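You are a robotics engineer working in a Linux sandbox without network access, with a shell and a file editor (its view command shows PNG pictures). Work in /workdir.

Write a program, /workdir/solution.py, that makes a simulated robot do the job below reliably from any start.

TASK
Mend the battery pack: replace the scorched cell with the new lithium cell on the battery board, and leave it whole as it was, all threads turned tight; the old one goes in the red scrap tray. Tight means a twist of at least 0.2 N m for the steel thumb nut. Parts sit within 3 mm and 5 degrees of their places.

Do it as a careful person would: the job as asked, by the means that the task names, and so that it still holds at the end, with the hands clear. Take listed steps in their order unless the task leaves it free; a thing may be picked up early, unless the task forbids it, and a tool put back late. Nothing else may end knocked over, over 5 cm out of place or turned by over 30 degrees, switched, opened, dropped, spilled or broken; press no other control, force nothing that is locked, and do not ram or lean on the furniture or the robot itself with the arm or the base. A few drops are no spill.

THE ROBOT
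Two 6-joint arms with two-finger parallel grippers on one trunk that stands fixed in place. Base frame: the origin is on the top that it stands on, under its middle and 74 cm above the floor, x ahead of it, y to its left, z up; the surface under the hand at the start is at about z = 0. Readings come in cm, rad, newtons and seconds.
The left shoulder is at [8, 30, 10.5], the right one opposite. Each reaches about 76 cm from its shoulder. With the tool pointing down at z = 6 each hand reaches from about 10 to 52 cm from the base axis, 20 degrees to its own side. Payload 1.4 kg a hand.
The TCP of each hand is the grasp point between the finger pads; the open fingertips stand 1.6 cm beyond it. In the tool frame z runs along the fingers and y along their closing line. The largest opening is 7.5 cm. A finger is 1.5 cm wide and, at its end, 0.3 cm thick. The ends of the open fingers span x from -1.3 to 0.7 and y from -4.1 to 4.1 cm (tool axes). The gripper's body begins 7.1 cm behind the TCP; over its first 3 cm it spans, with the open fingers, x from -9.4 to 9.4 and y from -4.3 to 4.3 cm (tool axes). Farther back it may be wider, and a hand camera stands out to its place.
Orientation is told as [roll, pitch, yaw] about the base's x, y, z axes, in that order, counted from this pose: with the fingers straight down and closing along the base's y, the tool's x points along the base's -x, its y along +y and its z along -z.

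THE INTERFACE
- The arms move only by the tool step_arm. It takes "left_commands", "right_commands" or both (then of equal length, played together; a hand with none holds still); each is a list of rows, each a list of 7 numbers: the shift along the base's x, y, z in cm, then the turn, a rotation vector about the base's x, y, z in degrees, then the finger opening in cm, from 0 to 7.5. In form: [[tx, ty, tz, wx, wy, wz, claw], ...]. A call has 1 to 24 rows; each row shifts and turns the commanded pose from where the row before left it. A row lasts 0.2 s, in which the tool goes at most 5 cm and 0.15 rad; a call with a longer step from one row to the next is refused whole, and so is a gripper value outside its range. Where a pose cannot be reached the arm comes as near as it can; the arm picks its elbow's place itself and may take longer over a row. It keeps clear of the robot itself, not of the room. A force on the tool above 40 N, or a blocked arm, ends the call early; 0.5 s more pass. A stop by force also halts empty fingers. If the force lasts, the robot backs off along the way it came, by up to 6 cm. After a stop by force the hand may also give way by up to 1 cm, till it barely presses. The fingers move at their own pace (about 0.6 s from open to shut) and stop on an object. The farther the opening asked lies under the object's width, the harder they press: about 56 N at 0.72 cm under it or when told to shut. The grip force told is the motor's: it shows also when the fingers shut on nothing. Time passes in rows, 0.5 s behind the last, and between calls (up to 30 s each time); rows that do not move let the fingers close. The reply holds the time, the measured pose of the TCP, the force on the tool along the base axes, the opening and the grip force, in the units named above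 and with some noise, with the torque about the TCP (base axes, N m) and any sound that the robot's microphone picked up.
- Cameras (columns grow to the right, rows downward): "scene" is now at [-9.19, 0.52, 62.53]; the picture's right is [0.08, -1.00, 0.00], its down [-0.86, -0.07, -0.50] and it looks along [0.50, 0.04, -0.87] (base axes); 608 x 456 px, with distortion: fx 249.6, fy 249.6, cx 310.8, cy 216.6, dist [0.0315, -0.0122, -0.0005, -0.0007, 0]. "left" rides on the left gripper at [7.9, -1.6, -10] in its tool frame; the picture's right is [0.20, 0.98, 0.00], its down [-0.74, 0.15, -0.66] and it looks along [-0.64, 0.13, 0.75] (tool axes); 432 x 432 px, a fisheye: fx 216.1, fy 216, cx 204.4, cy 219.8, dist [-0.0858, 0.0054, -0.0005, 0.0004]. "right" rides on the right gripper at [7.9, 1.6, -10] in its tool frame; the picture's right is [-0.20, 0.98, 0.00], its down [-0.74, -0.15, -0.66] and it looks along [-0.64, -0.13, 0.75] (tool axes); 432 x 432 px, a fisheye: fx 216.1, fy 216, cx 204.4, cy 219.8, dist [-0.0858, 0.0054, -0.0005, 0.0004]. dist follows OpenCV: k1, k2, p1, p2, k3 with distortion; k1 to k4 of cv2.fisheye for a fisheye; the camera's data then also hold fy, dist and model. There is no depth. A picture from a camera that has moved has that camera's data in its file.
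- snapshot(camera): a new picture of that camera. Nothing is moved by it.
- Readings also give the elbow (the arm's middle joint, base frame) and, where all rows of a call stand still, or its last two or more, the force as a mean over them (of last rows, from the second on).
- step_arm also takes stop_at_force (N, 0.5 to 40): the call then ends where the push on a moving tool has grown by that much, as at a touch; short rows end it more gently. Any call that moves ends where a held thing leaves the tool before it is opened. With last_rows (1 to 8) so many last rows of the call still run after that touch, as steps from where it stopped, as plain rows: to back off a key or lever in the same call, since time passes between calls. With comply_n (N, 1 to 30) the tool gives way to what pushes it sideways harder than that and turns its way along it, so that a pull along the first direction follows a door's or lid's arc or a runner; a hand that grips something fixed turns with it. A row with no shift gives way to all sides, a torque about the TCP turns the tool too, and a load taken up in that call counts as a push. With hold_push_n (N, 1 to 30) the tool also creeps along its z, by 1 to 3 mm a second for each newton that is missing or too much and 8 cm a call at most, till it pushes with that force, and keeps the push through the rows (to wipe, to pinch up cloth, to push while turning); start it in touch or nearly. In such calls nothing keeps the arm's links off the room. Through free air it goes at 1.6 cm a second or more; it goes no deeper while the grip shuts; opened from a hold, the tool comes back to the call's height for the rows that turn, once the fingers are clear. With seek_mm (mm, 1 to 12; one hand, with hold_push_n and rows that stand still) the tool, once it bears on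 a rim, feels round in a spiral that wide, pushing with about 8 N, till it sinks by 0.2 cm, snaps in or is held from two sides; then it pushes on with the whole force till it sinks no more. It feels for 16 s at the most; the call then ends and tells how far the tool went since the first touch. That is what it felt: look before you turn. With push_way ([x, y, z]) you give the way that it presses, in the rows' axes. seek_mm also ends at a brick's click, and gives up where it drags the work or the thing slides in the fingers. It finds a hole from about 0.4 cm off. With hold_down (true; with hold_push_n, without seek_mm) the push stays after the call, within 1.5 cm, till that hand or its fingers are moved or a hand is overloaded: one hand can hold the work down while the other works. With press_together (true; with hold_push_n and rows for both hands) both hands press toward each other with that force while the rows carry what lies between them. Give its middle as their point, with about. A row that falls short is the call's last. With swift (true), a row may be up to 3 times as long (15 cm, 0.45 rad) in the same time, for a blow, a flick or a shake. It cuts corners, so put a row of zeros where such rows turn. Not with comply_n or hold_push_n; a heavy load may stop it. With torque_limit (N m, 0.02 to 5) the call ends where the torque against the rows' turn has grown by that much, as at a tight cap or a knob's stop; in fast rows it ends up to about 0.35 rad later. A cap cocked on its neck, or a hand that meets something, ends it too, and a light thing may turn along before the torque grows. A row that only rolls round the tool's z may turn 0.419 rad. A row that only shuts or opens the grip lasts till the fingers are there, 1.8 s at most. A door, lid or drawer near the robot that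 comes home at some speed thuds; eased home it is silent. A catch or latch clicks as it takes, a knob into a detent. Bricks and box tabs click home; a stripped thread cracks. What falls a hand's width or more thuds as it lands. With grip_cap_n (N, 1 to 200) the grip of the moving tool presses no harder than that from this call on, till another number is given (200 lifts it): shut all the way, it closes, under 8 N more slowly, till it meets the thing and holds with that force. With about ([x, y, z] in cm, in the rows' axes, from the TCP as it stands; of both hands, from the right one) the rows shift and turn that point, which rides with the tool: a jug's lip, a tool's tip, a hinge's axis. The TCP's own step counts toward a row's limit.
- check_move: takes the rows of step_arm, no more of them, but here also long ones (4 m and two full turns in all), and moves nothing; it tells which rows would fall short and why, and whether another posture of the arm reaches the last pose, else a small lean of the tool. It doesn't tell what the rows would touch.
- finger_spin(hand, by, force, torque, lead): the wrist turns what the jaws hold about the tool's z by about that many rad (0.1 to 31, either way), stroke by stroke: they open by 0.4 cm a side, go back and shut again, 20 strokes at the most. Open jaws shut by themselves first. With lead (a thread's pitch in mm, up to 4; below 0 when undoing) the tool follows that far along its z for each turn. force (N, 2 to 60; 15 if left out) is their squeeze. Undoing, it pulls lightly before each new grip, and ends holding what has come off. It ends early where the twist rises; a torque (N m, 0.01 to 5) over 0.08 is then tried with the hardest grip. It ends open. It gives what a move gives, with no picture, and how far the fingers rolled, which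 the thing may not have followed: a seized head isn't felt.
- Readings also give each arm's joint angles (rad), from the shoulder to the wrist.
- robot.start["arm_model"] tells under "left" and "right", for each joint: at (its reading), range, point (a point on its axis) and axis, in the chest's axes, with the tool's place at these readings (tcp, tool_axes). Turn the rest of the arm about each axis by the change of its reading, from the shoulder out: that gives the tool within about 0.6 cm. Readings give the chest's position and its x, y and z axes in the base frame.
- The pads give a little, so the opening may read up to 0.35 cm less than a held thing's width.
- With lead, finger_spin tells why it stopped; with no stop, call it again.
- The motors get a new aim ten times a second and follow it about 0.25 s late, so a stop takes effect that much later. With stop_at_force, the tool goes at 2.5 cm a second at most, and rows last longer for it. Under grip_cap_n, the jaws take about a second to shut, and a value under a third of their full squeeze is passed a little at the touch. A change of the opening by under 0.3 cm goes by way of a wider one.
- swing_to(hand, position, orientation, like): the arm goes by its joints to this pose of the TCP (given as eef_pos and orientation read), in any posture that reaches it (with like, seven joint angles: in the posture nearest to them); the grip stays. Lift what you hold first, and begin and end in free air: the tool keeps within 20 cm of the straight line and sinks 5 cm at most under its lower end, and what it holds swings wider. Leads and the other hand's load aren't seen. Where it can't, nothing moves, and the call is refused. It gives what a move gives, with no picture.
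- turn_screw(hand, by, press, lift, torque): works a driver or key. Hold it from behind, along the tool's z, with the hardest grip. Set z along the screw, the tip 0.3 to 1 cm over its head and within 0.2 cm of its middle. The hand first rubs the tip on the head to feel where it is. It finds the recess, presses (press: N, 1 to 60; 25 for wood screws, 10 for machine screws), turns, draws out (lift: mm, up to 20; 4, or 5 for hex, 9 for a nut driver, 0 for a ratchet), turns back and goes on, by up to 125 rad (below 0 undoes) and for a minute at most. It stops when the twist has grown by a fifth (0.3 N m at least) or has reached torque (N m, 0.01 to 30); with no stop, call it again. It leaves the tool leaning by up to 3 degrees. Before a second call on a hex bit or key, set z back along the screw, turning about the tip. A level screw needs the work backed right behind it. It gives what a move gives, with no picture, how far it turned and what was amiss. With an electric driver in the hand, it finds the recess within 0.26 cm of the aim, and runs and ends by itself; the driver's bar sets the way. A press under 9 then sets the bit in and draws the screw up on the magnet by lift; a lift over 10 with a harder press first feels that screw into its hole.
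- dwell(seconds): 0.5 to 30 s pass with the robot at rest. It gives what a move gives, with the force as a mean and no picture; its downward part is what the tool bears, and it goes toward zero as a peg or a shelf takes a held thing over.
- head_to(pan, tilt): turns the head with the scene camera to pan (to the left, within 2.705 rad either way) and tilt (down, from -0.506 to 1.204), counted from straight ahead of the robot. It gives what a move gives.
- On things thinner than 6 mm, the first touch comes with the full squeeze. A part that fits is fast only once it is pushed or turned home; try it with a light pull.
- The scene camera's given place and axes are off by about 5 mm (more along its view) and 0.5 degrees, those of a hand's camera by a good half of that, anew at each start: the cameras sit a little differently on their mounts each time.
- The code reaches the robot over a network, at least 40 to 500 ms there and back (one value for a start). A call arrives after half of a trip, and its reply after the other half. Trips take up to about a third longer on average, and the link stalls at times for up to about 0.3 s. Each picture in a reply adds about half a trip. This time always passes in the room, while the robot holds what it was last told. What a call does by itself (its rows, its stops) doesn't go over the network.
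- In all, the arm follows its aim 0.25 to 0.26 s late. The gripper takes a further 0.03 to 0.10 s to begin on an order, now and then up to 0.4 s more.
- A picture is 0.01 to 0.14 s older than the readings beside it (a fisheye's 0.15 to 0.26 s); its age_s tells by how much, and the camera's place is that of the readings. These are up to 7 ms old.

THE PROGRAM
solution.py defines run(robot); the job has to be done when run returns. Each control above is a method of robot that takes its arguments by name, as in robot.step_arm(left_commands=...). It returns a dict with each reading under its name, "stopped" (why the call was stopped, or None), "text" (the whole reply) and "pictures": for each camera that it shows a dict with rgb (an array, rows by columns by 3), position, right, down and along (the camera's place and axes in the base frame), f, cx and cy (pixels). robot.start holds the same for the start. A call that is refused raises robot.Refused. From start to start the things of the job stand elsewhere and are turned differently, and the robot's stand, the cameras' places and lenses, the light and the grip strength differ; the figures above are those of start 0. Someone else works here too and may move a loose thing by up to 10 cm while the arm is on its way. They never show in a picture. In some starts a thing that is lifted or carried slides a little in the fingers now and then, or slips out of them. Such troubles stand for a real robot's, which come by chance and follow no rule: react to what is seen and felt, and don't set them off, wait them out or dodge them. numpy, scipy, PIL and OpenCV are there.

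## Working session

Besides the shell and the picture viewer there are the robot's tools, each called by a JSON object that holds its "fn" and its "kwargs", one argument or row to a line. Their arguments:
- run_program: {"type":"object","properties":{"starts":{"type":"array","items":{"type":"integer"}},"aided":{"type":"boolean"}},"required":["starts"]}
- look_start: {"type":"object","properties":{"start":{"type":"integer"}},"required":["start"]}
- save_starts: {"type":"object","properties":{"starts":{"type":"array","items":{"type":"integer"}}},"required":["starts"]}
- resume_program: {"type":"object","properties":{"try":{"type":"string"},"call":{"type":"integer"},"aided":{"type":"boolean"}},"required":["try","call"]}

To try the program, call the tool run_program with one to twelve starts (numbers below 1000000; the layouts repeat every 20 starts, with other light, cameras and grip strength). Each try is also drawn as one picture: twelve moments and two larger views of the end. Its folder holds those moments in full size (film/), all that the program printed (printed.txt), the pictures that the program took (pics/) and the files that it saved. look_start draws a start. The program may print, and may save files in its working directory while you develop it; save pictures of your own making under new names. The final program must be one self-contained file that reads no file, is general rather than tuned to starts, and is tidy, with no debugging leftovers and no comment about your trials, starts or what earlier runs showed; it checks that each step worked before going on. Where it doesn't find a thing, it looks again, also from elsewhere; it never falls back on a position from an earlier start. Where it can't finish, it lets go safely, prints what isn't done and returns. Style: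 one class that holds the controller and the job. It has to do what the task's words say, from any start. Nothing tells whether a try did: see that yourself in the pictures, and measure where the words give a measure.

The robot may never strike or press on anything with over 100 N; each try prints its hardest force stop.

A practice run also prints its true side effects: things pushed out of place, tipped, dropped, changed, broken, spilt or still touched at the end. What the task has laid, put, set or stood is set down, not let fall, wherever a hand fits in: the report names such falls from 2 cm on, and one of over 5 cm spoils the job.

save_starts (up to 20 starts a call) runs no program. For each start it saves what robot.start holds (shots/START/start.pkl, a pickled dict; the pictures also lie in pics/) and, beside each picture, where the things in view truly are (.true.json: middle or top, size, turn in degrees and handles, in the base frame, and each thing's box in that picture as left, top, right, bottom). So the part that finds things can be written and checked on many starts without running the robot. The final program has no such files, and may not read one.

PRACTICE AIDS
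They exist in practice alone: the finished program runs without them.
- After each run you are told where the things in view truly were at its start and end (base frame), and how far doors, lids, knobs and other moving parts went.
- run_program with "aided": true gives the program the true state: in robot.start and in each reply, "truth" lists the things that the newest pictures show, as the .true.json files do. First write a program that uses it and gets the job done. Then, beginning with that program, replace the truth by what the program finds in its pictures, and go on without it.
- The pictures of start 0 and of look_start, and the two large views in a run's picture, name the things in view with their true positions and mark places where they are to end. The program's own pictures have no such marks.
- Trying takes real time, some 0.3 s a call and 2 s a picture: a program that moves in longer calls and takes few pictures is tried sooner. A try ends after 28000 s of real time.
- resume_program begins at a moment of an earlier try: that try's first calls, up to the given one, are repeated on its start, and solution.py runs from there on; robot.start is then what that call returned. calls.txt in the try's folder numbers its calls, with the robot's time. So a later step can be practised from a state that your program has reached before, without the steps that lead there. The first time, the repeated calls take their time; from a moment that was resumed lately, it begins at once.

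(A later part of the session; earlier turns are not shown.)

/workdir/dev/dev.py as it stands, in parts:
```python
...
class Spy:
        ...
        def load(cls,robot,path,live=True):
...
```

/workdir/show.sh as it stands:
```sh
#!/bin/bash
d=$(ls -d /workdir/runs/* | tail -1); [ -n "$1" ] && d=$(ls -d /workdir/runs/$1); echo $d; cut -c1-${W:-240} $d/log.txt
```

{"fn": "run_program", "kwargs": {
  "starts": [20,21,22,23,24,25,26,27,28,29,30,31],
  "aided": true
}}

```text
start 20: the program ran to its end; ended at 78 s after 52 calls; force stops 0; side effects: none; picture: runs/017_start20/film.png
truly, at the start (base frame, cm): lithium cell middle [32.0, 5.6, 5.5], turned -90.0 degrees; lithium cell middle [32.0, 3.2, 5.5], turned -90.0 degrees; lithium cell middle [36.6, -10.3, 4.3], turned -96.0 degrees; lithium cell middle [32.0, -1.6, 5.5], turned -90.0 degrees; contact bar middle [32.0, 2.0, 9.2], turned -90.0 degrees; steel thumb nut middle [32.0, 8.8, 10.4], turned -90.0 degrees; steel thumb nut middle [32.0, -4.8, 10.4], turned -90.0 degrees; scorched cell middle [32.0, 0.8, 5.5], turned -90.0 degrees; scrap top [33.0, 26.0, 1.4], turned -90.0 degrees; red scrap tray middle [33.0, 26.0, 2.4], turned -90.0 degrees; cell holder middle [32.0, 2.0, 5.8], turned -90.0 degrees; battery board middle [35.0, 2.0, 1.3], turned -90.0 degrees; battery leaflet middle [65.9, -2.0, 13.3], turned -92.0 degrees
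truly, at the end (base frame, cm): lithium cell middle [32.0, 5.6, 5.5], turned -90.0 degrees; lithium cell middle [32.0, 3.2, 5.5], turned -90.0 degrees; lithium cell middle [22.8, -2.6, 4.3], turned -126.0 degrees; lithium cell middle [32.0, -1.6, 5.5], turned -90.0 degrees; contact bar middle [32.0, 2.0, 9.2], turned -90.0 degrees; steel thumb nut middle [32.0, 8.8, 10.4], turned -90.0 degrees; steel thumb nut middle [32.0, -4.8, 10.4], turned -90.0 degrees; scorched cell middle [32.0, 0.8, 5.5], turned -90.0 degrees; scrap top [33.0, 26.0, 1.4], turned -90.0 degrees; cell holder middle [32.0, 2.0, 5.8], turned -90.0 degrees; red scrap tray middle [33.0, 26.0, 2.4], turned -90.0 degrees; battery board middle [35.0, 2.0, 1.3], turned -90.0 degrees; battery leaflet middle [65.9, -2.0, 13.3], turned -92.0 degrees

start 21: the program ran to its end; ended at 85 s after 68 calls; force stops 0; side effects: none; picture: runs/017_start21/film.png
truly, at the start (base frame, cm): lithium cell middle [27.0, 0.6, 5.5], turned -90.0 degrees; lithium cell middle [27.0, -1.8, 5.5], turned -90.0 degrees; lithium cell middle [36.7, -17.0, 4.3], turned 28.0 degrees; lithium cell middle [27.0, -6.6, 5.5], turned -90.0 degrees; contact bar middle [27.0, -3.0, 9.2], turned -90.0 degrees; steel thumb nut middle [27.0, 3.8, 10.4], turned -90.0 degrees; steel thumb nut middle [27.0, -9.8, 10.4], turned -90.0 degrees; scorched cell middle [27.0, -4.2, 5.5], turned -90.0 degrees; scrap top [28.0, 21.0, 1.4], turned -90.0 degrees; red scrap tray middle [28.0, 21.0, 2.4], turned -90.0 degrees; battery board middle [30.0, -3.0, 1.3], turned -90.0 degrees; cell holder middle [27.0, -3.0, 5.8], turned -90.0 degrees; battery leaflet middle [60.0, -2.9, 13.3], turned -92.0 degrees; blue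 t-shirt middle [31.7, 70.7, 3.2], its own corners (two of the hem, then the upper outer ends) [[29.5, 68.1, 0.1], [30.4, 74.4, 0.1], [29.4, 79.7, 0.1], [35.6, 67.2, 0.1]], the middle of its top edge [32.8, 72.7, 5.8], 18% lying open
truly, at the end (base frame, cm): lithium cell middle [27.0, 0.6, 5.5], turned -90.0 degrees; lithium cell middle [27.0, -1.8, 5.5], turned -90.0 degrees; lithium cell middle [18.0, -3.0, 4.3], turned 57.0 degrees; lithium cell middle [27.0, -6.6, 5.5], turned -90.0 degrees; contact bar middle [27.0, -3.0, 9.2], turned -90.0 degrees; steel thumb nut middle [27.0, 3.8, 10.4], turned -90.0 degrees; steel thumb nut middle [27.0, -9.8, 10.4], turned -90.0 degrees; scorched cell middle [27.0, -4.2, 5.5], turned -90.0 degrees; scrap top [28.0, 21.0, 1.4], turned -90.0 degrees; cell holder middle [27.0, -3.0, 5.8], turned -90.0 degrees; battery board middle [30.0, -3.0, 1.3], turned -90.0 degrees; red scrap tray middle [28.0, 21.0, 2.4], turned -90.0 degrees; battery leaflet middle [60.0, -2.9, 13.3], turned -92.0 degrees; blue t-shirt middle [31.7, 70.7, 3.2], its own corners (two of the hem, then the upper outer ends) [[29.5, 68.1, 0.1], [30.4, 74.4, 0.1], [29.4, 79.7, 0.1], [35.6, 67.2, 0.1]], the middle of its top edge [32.8, 72.7, 5.8], 18% lying open
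TROUBLE the new cell slipped out of the fingers

start 22: the program ran to its end; ended at 63 s after 50 calls; force stops 0; side effects: none; picture: runs/017_start22/film.png
truly, at the start (base frame, cm): lithium cell middle [32.0, 5.6, 5.5], turned -90.0 degrees; lithium cell middle [32.0, 3.2, 5.5], turned -90.0 degrees; lithium cell middle [35.1, -22.0, 4.3], turned -44.0 degrees; lithium cell middle [32.0, -1.6, 5.5], turned -90.0 degrees; contact bar middle [32.0, 2.0, 9.2], turned -90.0 degrees; steel thumb nut middle [32.0, 8.8, 10.4], turned -90.0 degrees; steel thumb nut middle [32.0, -4.8, 10.4], turned -90.0 degrees; scorched cell middle [32.0, 0.8, 5.5], turned -90.0 degrees; scrap top [33.0, 26.0, 1.4], turned -90.0 degrees; red scrap tray middle [33.0, 26.0, 2.4], turned -90.0 degrees; cell holder middle [32.0, 2.0, 5.8], turned -90.0 degrees; battery board middle [35.0, 2.0, 1.3], turned -90.0 degrees; battery leaflet middle [65.6, -2.2, 13.3], turned -87.0 degrees
truly, at the end (base frame, cm): lithium cell middle [32.0, 5.6, 5.5], turned -90.0 degrees; lithium cell middle [32.0, 3.2, 5.5], turned -90.0 degrees; lithium cell middle [22.7, -2.8, 4.3], turned 1.0 degrees; lithium cell middle [32.0, -1.6, 5.5], turned -90.0 degrees; contact bar middle [32.0, 2.0, 9.2], turned -90.0 degrees; steel thumb nut middle [32.0, 8.8, 10.4], turned -90.0 degrees; steel thumb nut middle [32.0, -4.8, 10.4], turned -90.0 degrees; scorched cell middle [32.0, 0.8, 5.5], turned -90.0 degrees; scrap top [33.0, 26.0, 1.4], turned -90.0 degrees; cell holder middle [32.0, 2.0, 5.8], turned -90.0 degrees; red scrap tray middle [33.0, 26.0, 2.4], turned -90.0 degrees; battery board middle [35.0, 2.0, 1.3], turned -90.0 degrees; battery leaflet middle [65.6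, -2.2, 13.3], turned -87.0 degrees

start 23: the program ran to its end; ended at 73 s after 54 calls; force stops 0; side effects: none; picture: runs/017_start23/film.png
truly, at the start (base frame, cm): lithium cell middle [27.0, -9.4, 5.5], turned -90.0 degrees; lithium cell middle [27.0, -11.8, 5.5], turned -90.0 degrees; lithium cell middle [19.6, -19.2, 4.3], turned 44.0 degrees; lithium cell middle [27.0, -16.6, 5.5], turned -90.0 degrees; contact bar middle [27.0, -13.0, 9.2], turned -90.0 degrees; steel thumb nut middle [27.0, -6.2, 10.4], turned -90.0 degrees; steel thumb nut middle [27.0, -19.8, 10.4], turned -90.0 degrees; scorched cell middle [27.0, -14.2, 5.5], turned -90.0 degrees; scrap top [28.0, 11.0, 1.4], turned -90.0 degrees; battery board middle [30.0, -13.0, 1.3], turned -90.0 degrees; cell holder middle [27.0, -13.0, 5.8], turned -90.0 degrees; red scrap tray middle [28.0, 11.0, 2.4], turned -90.0 degrees; battery leaflet middle [60.0, -14.9, 13.3], turned -89.0 degrees; blue t-shirt middle [31.7, 60.7, 3.2], its own corners (two of the hem, then the upper outer ends) [[29.5, 58.1, 0.1], [30.4, 64.4, 0.1], [29.4, 69.7, 0.1], [35.6, 57.2, 0.1]], the middle of its top edge [32.8, 62.7, 5.8], 18% lying open
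truly, at the end (base frame, cm): lithium cell middle [27.0, -9.4, 5.5], turned -90.0 degrees; lithium cell middle [27.0, -11.8, 5.5], turned -90.0 degrees; lithium cell middle [37.2, -20.6, 4.3], turned 73.0 degrees; lithium cell middle [27.0, -16.6, 5.5], turned -90.0 degrees; contact bar middle [27.0, -13.0, 9.2], turned -90.0 degrees; steel thumb nut middle [27.0, -6.2, 10.4], turned -90.0 degrees; steel thumb nut middle [27.0, -19.8, 10.4], turned -90.0 degrees; scorched cell middle [27.0, -14.2, 5.5], turned -90.0 degrees; scrap top [28.0, 11.0, 1.4], turned -90.0 degrees; battery board middle [30.0, -13.0, 1.3], turned -90.0 degrees; cell holder middle [27.0, -13.0, 5.8], turned -90.0 degrees; battery leaflet middle [60.0, -14.9, 13.3], turned -89.0 degrees; red scrap tray middle [28.0, 11.0, 2.4], turned -90.0 degrees; blue t-shirt middle [31.7, 60.7, 3.2], its own corners (two of the hem, then the upper outer ends) [[29.5, 58.1, 0.1], [30.4, 64.4, 0.1], [29.4, 69.7, 0.1], [35.6, 57.2, 0.1]], the middle of its top edge [32.8, 62.7, 5.8], 18% lying open

start 24: the program ran to its end; ended at 73 s after 53 calls; force stops 0; side effects: none; picture: runs/017_start24/film.png
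truly, at the start (base frame, cm): lithium cell middle [32.0, 5.6, 5.5], turned -90.0 degrees; lithium cell middle [32.0, 3.2, 5.5], turned -90.0 degrees; lithium cell middle [28.4, -23.0, 4.3], turned 14.0 degrees; lithium cell middle [32.0, -1.6, 5.5], turned -90.0 degrees; contact bar middle [32.0, 2.0, 9.2], turned -90.0 degrees; steel thumb nut middle [32.0, 8.8, 10.4], turned -90.0 degrees; steel thumb nut middle [32.0, -4.8, 10.4], turned -90.0 degrees; scorched cell middle [32.0, 0.8, 5.5], turned -90.0 degrees; scrap top [33.0, 26.0, 1.4], turned -90.0 degrees; red scrap tray middle [33.0, 26.0, 2.4], turned -90.0 degrees; cell holder middle [32.0, 2.0, 5.8], turned -90.0 degrees; battery board middle [35.0, 2.0, 1.3], turned -90.0 degrees; battery leaflet middle [66.0, 5.0, 13.3], turned -88.0 degrees
truly, at the end (base frame, cm): lithium cell middle [32.0, 5.6, 5.5], turned -90.0 degrees; lithium cell middle [32.0, 3.2, 5.5], turned -90.0 degrees; lithium cell middle [22.8, -2.8, 4.3], turned 60.0 degrees; lithium cell middle [32.0, -1.6, 5.5], turned -90.0 degrees; contact bar middle [32.0, 2.0, 9.2], turned -90.0 degrees; steel thumb nut middle [32.0, 8.8, 10.4], turned -90.0 degrees; steel thumb nut middle [32.0, -4.8, 10.4], turned -90.0 degrees; scorched cell middle [32.0, 0.8, 5.5], turned -90.0 degrees; scrap top [33.0, 26.0, 1.4], turned -90.0 degrees; cell holder middle [32.0, 2.0, 5.8], turned -90.0 degrees; red scrap tray middle [33.0, 26.0, 2.4], turned -90.0 degrees; battery board middle [35.0, 2.0, 1.3], turned -90.0 degrees; battery leaflet middle [66.0, 5.0, 13.3], turned -88.0 degrees

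start 25: the program ran to its end; ended at 261 s after 180 calls; force stops 0; side effects: none; picture: runs/017_start25/film.png
truly, at the start (base frame, cm): lithium cell middle [32.0, -4.4, 5.5], turned -90.0 degrees; lithium cell middle [32.0, -6.8, 5.5], turned -90.0 degrees; lithium cell middle [30.4, -36.4, 4.3], turned -90.0 degrees; lithium cell middle [32.0, -11.6, 5.5], turned -90.0 degrees; contact bar middle [32.0, -8.0, 9.2], turned -90.0 degrees; steel thumb nut middle [32.0, -1.2, 10.4], turned -90.0 degrees; steel thumb nut middle [32.0, -14.8, 10.4], turned -90.0 degrees; scorched cell middle [32.0, -9.2, 5.5], turned -90.0 degrees; scrap top [33.0, 16.0, 1.4], turned -90.0 degrees; red scrap tray middle [33.0, 16.0, 2.4], turned -90.0 degrees; battery board middle [35.0, -8.0, 1.3], turned -90.0 degrees; cell holder middle [32.0, -8.0, 5.8], turned -90.0 degrees; battery leaflet middle [65.1, -1.4, 13.3], turned -89.0 degrees; blue t-shirt middle [36.7, 65.7, 3.2], its own corners (two of the hem, then the upper outer ends) [[34.5, 63.1, 0.1], [35.4, 69.4, 0.1], [34.4, 74.7, 0.1], [40.6, 62.2, 0.1]], the middle of its top edge [37.8, 67.7, 5.8], 18% lying open
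truly, at the end (base frame, cm): lithium cell middle [32.0, -4.4, 5.5], turned -90.0 degrees; lithium cell middle [32.0, -6.8, 5.5], turned -90.0 degrees; lithium cell middle [26.0, -37.7, 1.9], turned -76.0 degrees; lithium cell middle [32.0, -11.6, 5.5], turned -90.0 degrees; contact bar middle [32.0, -8.0, 9.2], turned -90.0 degrees; steel thumb nut middle [32.0, -1.2, 10.4], turned -90.0 degrees; steel thumb nut middle [32.0, -14.8, 10.4], turned -90.0 degrees; scorched cell middle [32.0, -9.2, 5.5], turned -90.0 degrees; scrap top [33.0, 16.0, 1.4], turned -90.0 degrees; cell holder middle [32.0, -8.0, 5.8], turned -90.0 degrees; battery board middle [35.0, -8.0, 1.3], turned -90.0 degrees; red scrap tray middle [33.0, 16.0, 2.4], turned -90.0 degrees; blue t-shirt middle [36.7, 65.7, 3.2], its own corners (two of the hem, then the upper outer ends) [[34.5, 63.1, 0.1], [35.4, 69.4, 0.1], [34.4, 74.7, 0.1], [40.6, 62.2, 0.1]], the middle of its top edge [37.8, 67.7, 5.8], 18% lying open; battery leaflet middle [65.1, -1.4, 13.3], turned -89.0 degrees
TROUBLE the new cell slipped out of the fingers
TROUBLE the new cell is not to be seen
TROUBLE the new cell is not to be seen
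TROUBLE the new cell is not to be seen
TROUBLE the new cell is not to be seen

start 26: the program ran to its end; ended at 62 s after 50 calls; force stops 0; side effects: none; picture: runs/017_start26/film.png
truly, at the start (base frame, cm): lithium cell middle [32.0, 5.6, 5.5], turned -90.0 degrees; lithium cell middle [32.0, 3.2, 5.5], turned -90.0 degrees; lithium cell middle [27.7, -15.4, 4.3], turned -80.0 degrees; lithium cell middle [32.0, -1.6, 5.5], turned -90.0 degrees; contact bar middle [32.0, 2.0, 9.2], turned -90.0 degrees; steel thumb nut middle [32.0, 8.8, 10.4], turned -90.0 degrees; steel thumb nut middle [32.0, -4.8, 10.4], turned -90.0 degrees; scorched cell middle [32.0, 0.8, 5.5], turned -90.0 degrees; scrap top [33.0, 26.0, 1.4], turned -90.0 degrees; red scrap tray middle [33.0, 26.0, 2.4], turned -90.0 degrees; cell holder middle [32.0, 2.0, 5.8], turned -90.0 degrees; battery board middle [35.0, 2.0, 1.3], turned -90.0 degrees; battery leaflet middle [65.8, 3.3, 13.3], turned -92.0 degrees
truly, at the end (base frame, cm): lithium cell middle [32.0, 5.6, 5.5], turned -90.0 degrees; lithium cell middle [32.0, 3.2, 5.5], turned -90.0 degrees; lithium cell middle [22.8, -2.9, 4.3], turned -51.0 degrees; lithium cell middle [32.0, -1.6, 5.5], turned -90.0 degrees; contact bar middle [32.0, 2.0, 9.2], turned -90.0 degrees; steel thumb nut middle [32.0, 8.8, 10.4], turned -90.0 degrees; steel thumb nut middle [32.0, -4.8, 10.4], turned -90.0 degrees; scorched cell middle [32.0, 0.8, 5.5], turned -90.0 degrees; scrap top [33.0, 26.0, 1.4], turned -90.0 degrees; cell holder middle [32.0, 2.0, 5.8], turned -90.0 degrees; red scrap tray middle [33.0, 26.0, 2.4], turned -90.0 degrees; battery board middle [35.0, 2.0, 1.3], turned -90.0 degrees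; battery leaflet middle [65.8, 3.3, 13.3], turned -92.0 degrees

start 27: the program ran to its end; ended at 68 s after 50 calls; force stops 0; side effects: none; picture: runs/017_start27/film.png
truly, at the start (base frame, cm): lithium cell middle [32.0, 0.6, 5.5], turned -90.0 degrees; lithium cell middle [32.0, -1.8, 5.5], turned -90.0 degrees; lithium cell middle [30.6, -30.7, 4.3], turned 12.0 degrees; lithium cell middle [32.0, -6.6, 5.5], turned -90.0 degrees; contact bar middle [32.0, -3.0, 9.2], turned -90.0 degrees; steel thumb nut middle [32.0, 3.8, 10.4], turned -90.0 degrees; steel thumb nut middle [32.0, -9.8, 10.4], turned -90.0 degrees; scorched cell middle [32.0, -4.2, 5.5], turned -90.0 degrees; scrap top [33.0, 21.0, 1.4], turned -90.0 degrees; red scrap tray middle [33.0, 21.0, 2.4], turned -90.0 degrees; battery board middle [35.0, -3.0, 1.3], turned -90.0 degrees; cell holder middle [32.0, -3.0, 5.8], turned -90.0 degrees; battery leaflet middle [65.9, -0.2, 13.3], turned -89.0 degrees; blue t-shirt middle [36.7, 70.7, 3.2], its own corners (two of the hem, then the upper outer ends) [[34.5, 68.1, 0.1], [35.4, 74.4, 0.1], [34.4, 79.7, 0.1], [40.6, 67.2, 0.1]], the middle of its top edge [37.8, 72.7, 5.8], 18% lying open
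truly, at the end (base frame, cm): lithium cell middle [32.0, 0.6, 5.5], turned -90.0 degrees; lithium cell middle [32.0, -1.8, 5.5], turned -90.0 degrees; lithium cell middle [22.7, -3.4, 4.3], turned 72.0 degrees; lithium cell middle [32.0, -6.6, 5.5], turned -90.0 degrees; contact bar middle [32.0, -3.0, 9.2], turned -90.0 degrees; steel thumb nut middle [32.0, 3.8, 10.4], turned -90.0 degrees; steel thumb nut middle [32.0, -9.8, 10.4], turned -90.0 degrees; scorched cell middle [32.0, -4.2, 5.5], turned -90.0 degrees; scrap top [33.0, 21.0, 1.4], turned -90.0 degrees; cell holder middle [32.0, -3.0, 5.8], turned -90.0 degrees; battery board middle [35.0, -3.0, 1.3], turned -90.0 degrees; red scrap tray middle [33.0, 21.0, 2.4], turned -90.0 degrees; battery leaflet middle [65.9, -0.2, 13.3], turned -89.0 degrees; blue t-shirt middle [36.7, 70.7, 3.2], its own corners (two of the hem, then the upper outer ends) [[34.5, 68.1, 0.1], [35.4, 74.4, 0.1], [34.4, 79.7, 0.1], [40.6, 67.2, 0.1]], the middle of its top edge [37.8, 72.7, 5.8], 18% lying open

start 28: the program ran to its end; ended at 68 s after 53 calls; force stops 0; side effects: none; picture: runs/017_start28/film.png
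truly, at the start (base frame, cm): lithium cell middle [32.0, -4.4, 5.5], turned -90.0 degrees; lithium cell middle [32.0, -6.8, 5.5], turned -90.0 degrees; lithium cell middle [34.0, 4.3, 4.3], turned -70.0 degrees; lithium cell middle [32.0, -11.6, 5.5], turned -90.0 degrees; contact bar middle [32.0, -8.0, 9.2], turned -90.0 degrees; steel thumb nut middle [32.0, -1.2, 10.4], turned -90.0 degrees; steel thumb nut middle [32.0, -14.8, 10.4], turned -90.0 degrees; scorched cell middle [32.0, -9.2, 5.5], turned -90.0 degrees; scrap top [33.0, 16.0, 1.4], turned -90.0 degrees; red scrap tray middle [33.0, 16.0, 2.4], turned -90.0 degrees; battery board middle [35.0, -8.0, 1.3], turned -90.0 degrees; cell holder middle [32.0, -8.0, 5.8], turned -90.0 degrees; battery leaflet middle [65.8, -7.3, 13.3], turned -91.0 degrees; blue t-shirt middle [36.7, 65.7, 3.2], its own corners (two of the hem, then the upper outer ends) [[34.5, 63.1, 0.1], [35.4, 69.4, 0.1], [34.4, 74.7, 0.1], [40.6, 62.2, 0.1]], the middle of its top edge [37.8, 67.7, 5.8], 18% lying open
truly, at the end (base frame, cm): lithium cell middle [32.0, -4.4, 5.5], turned -90.0 degrees; lithium cell middle [32.0, -6.8, 5.5], turned -90.0 degrees; lithium cell middle [22.9, 5.9, 4.3], turned -41.0 degrees; lithium cell middle [32.0, -11.6, 5.5], turned -90.0 degrees; contact bar middle [32.0, -8.0, 9.2], turned -90.0 degrees; steel thumb nut middle [32.0, -1.2, 10.4], turned -90.0 degrees; steel thumb nut middle [32.0, -14.8, 10.4], turned -90.0 degrees; scorched cell middle [32.0, -9.2, 5.5], turned -90.0 degrees; scrap top [33.0, 16.0, 1.4], turned -90.0 degrees; red scrap tray middle [33.0, 16.0, 2.4], turned -90.0 degrees; cell holder middle [32.0, -8.0, 5.8], turned -90.0 degrees; battery board middle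 [35.0, -8.0, 1.3], turned -90.0 degrees; battery leaflet middle [65.8, -7.3, 13.3], turned -91.0 degrees

start 29: the program ran to its end; ended at 56 s after 48 calls; force stops 0; side effects: none; picture: runs/017_start29/film.png
truly, at the start (base frame, cm): lithium cell middle [27.0, 5.6, 5.5], turned -90.0 degrees; lithium cell middle [27.0, 3.2, 5.5], turned -90.0 degrees; lithium cell middle [17.1, -17.5, 4.3], turned -125.0 degrees; lithium cell middle [27.0, -1.6, 5.5], turned -90.0 degrees; contact bar middle [27.0, 2.0, 9.2], turned -90.0 degrees; steel thumb nut middle [27.0, 8.8, 10.4], turned -90.0 degrees; steel thumb nut middle [27.0, -4.8, 10.4], turned -90.0 degrees; scorched cell middle [27.0, 0.8, 5.5], turned -90.0 degrees; scrap top [28.0, 26.0, 1.4], turned -90.0 degrees; red scrap tray middle [28.0, 26.0, 2.4], turned -90.0 degrees; battery leaflet middle [60.1, 6.4, 13.3], turned -88.0 degrees; battery board middle [30.0, 2.0, 1.3], turned -90.0 degrees; cell holder middle [27.0, 2.0, 5.8], turned -90.0 degrees
truly, at the end (base frame, cm): lithium cell middle [27.0, 5.6, 5.5], turned -90.0 degrees; lithium cell middle [27.0, 3.2, 5.5], turned -90.0 degrees; lithium cell middle [17.1, -17.5, 4.3], turned -125.0 degrees; lithium cell middle [27.0, -1.6, 5.5], turned -90.0 degrees; contact bar middle [27.0, 2.0, 9.2], turned -90.0 degrees; steel thumb nut middle [27.0, 8.8, 10.4], turned -90.0 degrees; steel thumb nut middle [27.0, -4.8, 10.4], turned -90.0 degrees; scorched cell middle [27.0, 0.8, 5.5], turned -90.0 degrees; scrap top [28.0, 26.0, 1.4], turned -90.0 degrees; red scrap tray middle [28.0, 26.0, 2.4], turned -90.0 degrees; cell holder middle [27.0, 2.0, 5.8], turned -90.0 degrees; battery board middle [30.0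, 2.0, 1.3], turned -90.0 degrees; battery leaflet middle [60.1, 6.4, 13.3], turned -88.0 degrees
TROUBLE the right arm was stopped on its way
TROUBLE the right arm was stopped on its way
TROUBLE the right arm was stopped on its way
TROUBLE the right arm was stopped on its way
TROUBLE the right arm was stopped on its way

start 30: the program ran to its end; ended at 70 s after 54 calls; force stops 0; side effects: none; picture: runs/017_start30/film.png
truly, at the start (base frame, cm): lithium cell middle [32.0, 0.6, 5.5], turned -90.0 degrees; lithium cell middle [32.0, -1.8, 5.5], turned -90.0 degrees; lithium cell middle [25.6, -17.1, 4.3], turned 121.0 degrees; lithium cell middle [32.0, -6.6, 5.5], turned -90.0 degrees; contact bar middle [32.0, -3.0, 9.2], turned -90.0 degrees; steel thumb nut middle [32.0, 3.8, 10.4], turned -90.0 degrees; steel thumb nut middle [32.0, -9.8, 10.4], turned -90.0 degrees; scorched cell middle [32.0, -4.2, 5.5], turned -90.0 degrees; scrap top [33.0, 21.0, 1.4], turned -90.0 degrees; red scrap tray middle [33.0, 21.0, 2.4], turned -90.0 degrees; battery board middle [35.0, -3.0, 1.3], turned -90.0 degrees; cell holder middle [32.0, -3.0, 5.8], turned -90.0 degrees; battery leaflet middle [65.1, -3.8, 13.3], turned -88.0 degrees; blue t-shirt middle [36.7, 70.7, 3.2], its own corners (two of the hem, then the upper outer ends) [[34.5, 68.1, 0.1], [35.4, 74.4, 0.1], [34.4, 79.7, 0.1], [40.6, 67.2, 0.1]], the middle of its top edge [37.8, 72.7, 5.8], 18% lying open
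truly, at the end (base frame, cm): lithium cell middle [32.0, 0.6, 5.5], turned -90.0 degrees; lithium cell middle [32.0, -1.8, 5.5], turned -90.0 degrees; lithium cell middle [22.9, -3.2, 4.3], turned 152.0 degrees; lithium cell middle [32.0, -6.6, 5.5], turned -90.0 degrees; contact bar middle [32.0, -3.0, 9.2], turned -90.0 degrees; steel thumb nut middle [32.0, 3.8, 10.4], turned -90.0 degrees; steel thumb nut middle [32.0, -9.8, 10.4], turned -90.0 degrees; scorched cell middle [32.0, -4.2, 5.5], turned -90.0 degrees; scrap top [33.0, 21.0, 1.4], turned -90.0 degrees; cell holder middle [32.0, -3.0, 5.8], turned -90.0 degrees; battery board middle [35.0, -3.0, 1.3], turned -90.0 degrees; red scrap tray middle [33.0, 21.0, 2.4], turned -90.0 degrees; battery leaflet middle [65.1, -3.8, 13.3], turned -88.0 degrees; blue t-shirt middle [36.7, 70.7, 3.2], its own corners (two of the hem, then the upper outer ends) [[34.5, 68.1, 0.1], [35.4, 74.4, 0.1], [34.4, 79.7, 0.1], [40.6, 67.2, 0.1]], the middle of its top edge [37.8, 72.7, 5.8], 18% lying open

start 31: the program ran to its end; ended at 60 s after 40 calls; force stops 0; side effects: none; picture: runs/017_start31/film.png
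truly, at the start (base frame, cm): lithium cell middle [27.0, -9.4, 5.5], turned -90.0 degrees; lithium cell middle [27.0, -11.8, 5.5], turned -90.0 degrees; lithium cell middle [22.9, -32.7, 4.3], turned 142.0 degrees; lithium cell middle [27.0, -16.6, 5.5], turned -90.0 degrees; contact bar middle [27.0, -13.0, 9.2], turned -90.0 degrees; steel thumb nut middle [27.0, -6.2, 10.4], turned -90.0 degrees; steel thumb nut middle [27.0, -19.8, 10.4], turned -90.0 degrees; scorched cell middle [27.0, -14.2, 5.5], turned -90.0 degrees; scrap top [29.5, 3.3, 1.4], turned -11.0 degrees; battery board middle [30.0, -13.0, 1.3], turned -90.0 degrees; cell holder middle [27.0, -13.0, 5.8], turned -90.0 degrees; battery leaflet middle [61.1, -14.8, 13.3], turned -89.0 degrees; red scrap tray middle [29.5, 3.3, 2.4], turned -11.0 degrees; blue t-shirt middle [31.7, 60.7, 3.2], its own corners (two of the hem, then the upper outer ends) [[29.5, 58.1, 0.1], [30.4, 64.4, 0.1], [29.4, 69.7, 0.1], [35.6, 57.2, 0.1]], the middle of its top edge [32.8, 62.7, 5.8], 18% lying open
truly, at the end (base frame, cm): lithium cell middle [27.0, -9.4, 5.5], turned -90.0 degrees; lithium cell middle [27.0, -11.8, 5.5], turned -90.0 degrees; lithium cell middle [22.9, -32.7, 4.3], turned 142.0 degrees; lithium cell middle [27.0, -16.6, 5.5], turned -90.0 degrees; contact bar middle [27.0, -13.0, 9.2], turned -90.0 degrees; steel thumb nut middle [27.0, -6.2, 10.4], turned -90.0 degrees; steel thumb nut middle [27.0, -19.8, 10.4], turned -90.0 degrees; scorched cell middle [27.0, -14.2, 5.5], turned -90.0 degrees; scrap top [29.5, 3.3, 1.4], turned -11.0 degrees; cell holder middle [27.0, -13.0, 5.8], turned -90.0 degrees; battery board middle [30.0, -13.0, 1.3], turned -90.0 degrees; red scrap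 tray middle [29.5, 3.3, 2.4], turned -11.0 degrees; battery leaflet middle [61.1, -14.8, 13.3], turned -89.0 degrees
TROUBLE the right arm was stopped on its way
TROUBLE the right arm was stopped on its way
TROUBLE the right arm was stopped on its way
TROUBLE the right arm was stopped on its way
TROUBLE the right arm was stopped on its way
```

```bash
cd /workdir; ./show.sh 017_start21 | sed -n 8,42p; ./show.sh 017_start25 | sed -n 8,24p; W=400 ./show.sh 017_start29 | sed -n 8,14p; W=400 ./show.sh 017_start31 | sed -n 8,12p
```

```text
STATE warm at call 8
 look 6 r 261 0.83 123/163  d 0.03 off [-0.02  0.13  0.16] [ 0.3  0.  -0. ] pack [-0.05  0.11] -0.1 TCP [  8.78 -14.22  14.32] tilt [-21.   -5.8] yaw 14.9 w 4.2 # 11 t 16.2
   find 7 new cell True [(63, 0.8)] [  9.59 -14.     4.25] tilt [ 0. -0.] yaw 10.0 ERR [-0.11  0.   -0.05] true yaw -62.0 tilt 0
 look 8 r 215 0.82 87/120  d 0.02 off [ 0.09 -0.02 -0.03] [-0. -0.  0.] pack [-0.06  0.07] -0.0 TCP [  8.73 -14.35  10.01] tilt [-21.2  -5.5] yaw 14.9 w 4.2 # 13 t 18.0
   find 9 new cell True [(62, 0.78)] [  9.67 -14.     4.25] tilt [-0.  0.] yaw -10.5 ERR [-0.03 -0.   -0.05] true yaw -62.0 tilt 0
   trim [-0.2  -0.12 -0.1 ] -> [-0.02 -0.04 -0.02] in 3
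 look 10 r 178 0.85 70/88  d 0.02 off [ 0.09 -0.08 -0.03] [ 0.1 -0.1 -0.1] pack [-0.07  0.03] 0.1 TCP [  9.01 -14.26   7.24] tilt [-21.4  -5.5] yaw 14.9 w 1.72 # 19 t 26.2
   #21 step_arm {} | stopped in row 9 (right hand): the held thing left the tool; the commanded pose is now the measured one |  | w 0.01 g 26.9 F [1.1, 1.1, 1.0] M [0.02, 0.07, 0.01] t 30.5
TROUBLE the new cell slipped out of the fingers
      truth lithium cell [0.  3.6 5.5] -90.0 0
      truth lithium cell [0.  1.2 5.5] -90.0 180
      truth lithium cell [  9.9 -13.9   4.3] 27.0 0
      truth lithium cell [ 0.  -3.6  5.5] -90.0 180
      truth red scrap tray [ 1.  24.   2.4] -90.0 0
      truth cell holder [0.  0.  5.8] -90.0 0
   find 13 new cell True [(71, 0.89)] [  9.91 -13.87   4.25] tilt [0. 0.] yaw -0.1 ERR [ 0.01  0.03 -0.05] true yaw -63.0 tilt 0
 look 14 r 354 0.76 245/322  d 0.04 off [ 0.03  0.04 -0.07] [-0.  -0.1  0.1] pack [-0.03  0.02] 0.1 TCP [  9.37 -14.17  13.74] tilt [-19.6 -11.2] yaw 29.7 w 4.18 # 27 t 35.1
   find 15 new cell True [(60, 0.82)] [  9.8  -13.97   4.25] tilt [-0. -0.] yaw -13.2 ERR [-0.1  -0.07 -0.05] true yaw -63.0 tilt 0
 look 16 r 263 0.68 156/250  d 0.03 off [-0.03  0.05 -0.  ] [-0.  -0.1  0.1] pack [-0.06  0.04] 0.0 TCP [  9.18 -14.38  10.  ] tilt [-19.6 -11. ] yaw 29.8 w 4.18 # 29 t 36.9
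   find 17 new cell True [(60, 0.86)] [  9.76 -13.94   4.25] tilt [-0. -0.] yaw 13.5 ERR [-0.14 -0.04 -0.05] true yaw -63.0 tilt 0
   trim [-0.09 -0.05  0.19] -> [-0.09 -0.05  0.19] in 0
 look 18 r 226 0.79 118/159  d 0.02 off [ 0.13 -0.1  -0.02] [ 0.  -0.  -0.2] pack [-0.06  0.01] 0.2 TCP [  9.32 -14.32   7.08] tilt [-20.  -11.3] yaw 29.9 w 1.72 # 32 t 40.3
 look 19 r 416 0.82 306/370  d 0.05 off [ 0.02 -0.08  0.  ] [-0.   0.  -0.1] pack [-0.01  0.03] 0.0 TCP [  9.49 -14.25  18.32] tilt [-20.8 -11.7] yaw 29.9 w 1.69 # 35 t 44.8
   hold 20 new cell True [(39, 0.81)] d [-0.03 -0.01 -0.01] [-0.  -0.1  0. ] [ 10.18 -13.82  15.52] tilt [-1.  -0.5] yaw 13.5 ERR [-0.02 -0.02  0.02] true yaw -63.0 tilt 1
STATE up1 at call 35
 look 21 r 611 0.81 394/522  d 0.02 off [-0.01 -0.08 -0.11] [-0.2 -0.   0.1] pack [0.01 0.04] -0.0 TCP [ -2.13 -12.12  18.03] tilt [-18.2 -13.5] yaw 37.1 w 1.69 # 38 t 47.9
   hold 22 new cell True [(40, 0.83)] d [-0.   -0.02  0.  ] [ 0.  -0.1 -0. ] [ -1.53 -11.66  15.21] tilt [0.  0.1] yaw 20.8 ERR [0.07 0.04 0.01] true yaw -56.0 tilt 0
 look 23 r 278 0.63 200/339  d 0.05 off [-0.   -0.32 -0.35] [-0.9 -0.3  0.3] pack [-0.07 -0.03] 0.4 TCP [-9.54 -1.04  8.64] tilt [-11.8 -19. ] yaw 60.1 w 1.69 # 41 t 51.9
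   hold 24 new cell True [(38, 0.79)] d [0. 0. 0.] [-0. -0.  0.] [-9.16 -0.4   5.82] tilt [-0.4  0.8] yaw 43.7 ERR [ 0.04  0.1  -0.08] true yaw -33.0 tilt 1
 look 25 r 328 0.67 253/390  d 0.05 off [ 0.01 -0.   -0.  ] [ 0.  -0.1 -0.2] pack [-0.   -0.03] 0.0 TCP [-9.14 -0.52 10.09] tilt [-12.1 -20.4] yaw 59.7 w 3.83 # 45 t 56.8
   find 26 new cell True [(59, 0.74)] [-8.98 -0.29  4.25] tilt [-0.  0.] yaw -7.5 ERR [ 0.02  0.01 -0.05] true yaw -33.0 tilt 0
 look 27 r 446 0.78 341/451  d 0.05 off [-0.1   0.07  0.03] [-0.1  0.1  0.1] pack [0.06 0.03] -0.1 TCP [-9.47 -0.89 13.92] tilt [-11.  -19.3] yaw 59.9 w 4.19 # 48 t 59.8
   find 28 new cell True [(69, 0.86)] [-8.96 -0.26  4.25] tilt [0. 0.] yaw -11.1 ERR [ 0.04  0.04 -0.05] true yaw -33.0 tilt 0
 look 29 r 324 0.69 241/371  d 0.05 off [-0.02  0.    0.01] [-0. -0.  0.] pack [-0.04 -0.02] 0.3 TCP [-9.5  -1.07 10.11] tilt [-11.1 -19.3] yaw 59.9 w 4.19 # 50 t 61.5
   find 30 new cell True [(60, 0.75)] [-8.98 -0.3   4.25] tilt [-0. -0.] yaw -8.2 ERR [ 0.02  0.   -0.05] true yaw -33.0 tilt 0
STATE warm at call 8
 look 6 r 206 0.95 38/42  d 0.04 off [ 0.14  0.16 -0.  ] [ 0.4 -0.1  0.3] pack [0.01 0.06] 0.0 TCP [ -2.47 -27.86  14.26] tilt [-21.2   5.4] yaw -14.7 w 4.2 # 11 t 17.9
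   find 7 new cell True [(75, 0.94)] [ -1.57 -28.39   4.25] tilt [-0.  0.] yaw 13.9 ERR [ 0.03  0.01 -0.05] true yaw 0.0 tilt 0
 look 8 r 183 0.94 27/27  d 0.03 off [0.01 0.02 0.01] [-0.   0.1 -0.1] pack [0.01 0.06] 0.0 TCP [ -2.45 -28.09  10.2 ] tilt [-21.2   5.6] yaw -15.0 w 4.2 # 13 t 20.0
   find 9 new cell True [(64, 0.8)] [ -1.54 -28.4    4.25] tilt [ 0. -0.] yaw 7.4 ERR [ 0.06 -0.   -0.05] true yaw 0.0 tilt 0
   trim [-0.02  0.09  0.03] -> [-0.02  0.09  0.03] in 0
 look 10 r 163 0.93 16/16  d 0.02 off [-0.01 -0.02 -0.01] [ 0. -0.  0.] pack [0.01 0.06] 0.0 TCP [ -2.33 -28.33   7.2 ] tilt [-21.4   5.8] yaw -15.4 w 1.78 # 16 t 24.1
   #18 step_arm {} | stopped in row 9 (right hand): the held thing left the tool; the commanded pose is now the measured one |  | w 0.0 g 9.7 F [0.0, -0.4, 1.7] M [-0.02, -0.01, 0.01] t 29.0
TROUBLE the new cell slipped out of the fingers
      truth lithium cell [0.  3.6 5.5] -90.0 0
      truth lithium cell [0.  1.2 5.5] -90.0 180
      truth lithium cell [ -6.  -29.7   1.9] -76.0 90
      truth lithium cell [ 0.  -3.6  5.5] -90.0 180
      truth red scrap tray [ 1.  24.   2.4] -90.0 0
      truth cell holder [0.  0.  5.8] -90.0 0
   find 13 new cell False []
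 look 14 l 583 0.79 367/512  d 0.04 off [0.05 0.05 0.01] [-0.2  0.  -0.1] pack [-0.03  0.04] 0.1 TCP [-2.23 22.16 16.83] tilt [-14.2   9.1] yaw -32.5 w 7.48 # 25 t 37.5
STATE warm at call 8
 look 6 r 365 0.89 160/193  d 0.04 off [ 0.06 -0.28 -0.14] [0.2 0.7 0.1] pack [0.11 0.11] -0.1 TCP [-10.48 -20.52  14.3 ] tilt [-15.4 -15.9] yaw 44.8 w 4.22 # 11 t 16.8
   find 7 new cell True [(75, 0.94)] [ -9.86 -19.38   4.25] tilt [-0.  0.] yaw 12.8 ERR [ 0.04  0.12 -0.05] true yaw -35.0 tilt 0
 look 8 r 292 0.91 111/121  d 0.04 off [ 0.04 -0.01 -0.04] [ 0.  0. -0.] pack [0.09 0.11] -0.2 TCP [-10.44 -20.14  10.04] tilt [-15.6 -15.5] yaw 44.9 w 4.22 # 13 t 18.8
   find 9 new cell True [(76, 0.95)] [ -9.88 -19.4    4.25] tilt [-0. -0.] yaw 8.0 ERR [ 0.02  0.1  -0.05] true yaw -35.0 tilt 0
   #14 step_arm {} | None | right hand out of reach, approached as far as the arm can: row 2 (row 2: the arm would meet the robot's body; short by 0.5 cm and 0.0 rad) | w 4.22 g 0.1 F [0.5, 2.0, 4.6] M [-0.41, 0.37, -0.11] t 20.4
TROUBLE the right arm was stopped on its way
STATE warm at call 8
 look 6 r 386 0.82 220/304  d 0.04 off [ 0.34  0.1  -0.23] [ 0.8 -0.2  0.3] pack [-0.02  0.06] 0.2 TCP [ -4.68 -19.35  14.02] tilt [-21.5   4.7] yaw -14.4 w 4.21 # 11 t 20.6
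   find 7 new cell True [(62, 0.78)] [ -4.16 -19.66   4.25] tilt [ 0. -0.] yaw 0.0 ERR [-0.06  0.04 -0.05] true yaw 52.0 tilt 0
   #12 step_arm {} | None | right hand out of reach, approached as far as the arm can: row 2 (row 2: the arm would meet the robot's body; short by 0.5 cm and 0.0 rad) | w 4.21 g 0.1 F [1.7, -0.1, 1.4] M [0.03, 0.03, 0.02] t 22.9
TROUBLE the right arm was stopped on its way
```

```bash
cd /workdir; ls runs/017_start25/film runs/017_start21/film | tr '\n' ' '; sed -n 14,22p runs/017_start25/calls.txt; python - <<'E'
import pickle,numpy as np
np.set_printoptions(suppress=True,precision=1,linewidth=200)
import glob
# accuracy of free moves with the learned lags
for r in sorted(glob.glob('/workdir/runs/017_*')):
    ms=pickle.load(open(r+'/moves.pkl','rb')); E=[]
    for m in ms:
        if m['caller']=='follow' and len(m['aims'])>2 and not np.allclose(m['aims'][-1],m['aims'][-2]) and m['hand']=='right':
            E.append(m['aims'][-1]-m['sag']-m['q'])
    E=np.array(E)*1000; print(r[-7:],len(E),'rms',np.sqrt(np.median(E**2,0))*1.48,'sag',ms[-1]['sag']*1000,'play',ms[-1]['play']*1000)
E
```

```text
runs/017_start21/film: 00_0s.png 01_6s.png 02_13s.png 03_24s.png 04_30s.png 05_32s.png 06_39s.png 07_52s.png 08_58s.png 09_70s.png 10_76s.png 11_85s.png  runs/017_start25/film: 00_0s.png 01_20s.png 02_31s.png 03_56s.png 04_83s.png 05_95s.png 06_120s.png 07_144s.png 08_165s.png 09_203s.png 10_227s.png 11_261s.png 14 23.0 s step_arm
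15 24.1 s step_arm
16 24.4 s snapshot
17 26.3 s step_arm
18 29.0 s step_arm
19 30.3 s dwell
20 30.6 s snapshot
21 31.1 s snapshot
22 33.8 s step_arm
start20 19 rms [3.1 4.5 7.7 9.6 3.7 5. ] sag [ 0.  -0.4 -2.5 -6.5  0.3  0.3] play [ 6.6 18.4 18.2 18.  12.7 15.3]
start21 25 rms [ 2.7  7.5 12.2 16.7  3.   3.1] sag [  1.    4.7 -19.2  15.   -1.4  -0.1] play [ 2.1  8.  12.  17.6  9.1  7.6]
start22 19 rms [ 1.9  3.   6.3 10.8  2.   2.4] sag [-0.8 -2.1 -2.1 -7.9 -0.1 -0.6] play [ 7.1 16.1 18.3 18.  13.8 12.4]
start23 19 rms [ 2.4  5.8  5.3 12.8  2.7  3.3] sag [-0.6 -0.1 -0.6 -4.4 -1.   2.4] play [ 7.7 12.4 19.7 18.  12.3 12.2]
start24 19 rms [ 2.5  5.3  5.6 10.9  2.3  2.6] sag [-0.1 -1.1  1.  -7.3 -0.8 -0.5] play [ 7.1 13.  18.9 18.  13.  11.4]
start25 34 rms [5.4 5.6 6.3 8.3 3.7 5.6] sag [ 1.5  4.7 -5.3  8.1 -0.9  2.6] play [11.3 13.5 13.3 17.3 12.5 12.8]
start26 19 rms [ 2.8  4.6 12.4 15.9  2.1  3.3] sag [-2.  -0.8 -3.9 -2.8 -0.3 -0.7] play [ 3.6 15.9 18.8 18.  12.  12.6]
start27 19 rms [ 2.2  5.1  8.1 13.7  1.3  2.4] sag [ 0.5 -1.9 -4.6 -5.6 -0.9  1.8] play [ 6.3 15.  18.4 18.  10.8 14.1]
start28 2 rms [ 6.1  9.7 20.1 17.7  7.4  3.5] sag [-0.4 -1.8 -2.7 -6.   0.4  1.9] play [ 6.5 18.2 19.8 18.  14.1 12.3]
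start29 20 rms [ 7.1  8.7 42.4 35.2  3.5  3.4] sag [  1.4   2.5 -14.8  11.9  -0.    0. ] play [ 8.4 11.5 10.2 15.1 11.2 11.9]
start30 19 rms [ 2.   5.1  4.5 12.2  1.8  2.5] sag [ 0.4  1.  -4.8 -3.9  0.1 -0.1] play [ 6.5 13.5 17.1 18.  13.  10.8]
start31 13 rms [ 8.4  5.7 23.6 27.4 11.  15.2] sag [ 0.3  0.8 -1.6 12.9  0.8  0.9] play [ 7.3 13.2 17.4 18.  10.8 11.9]
```

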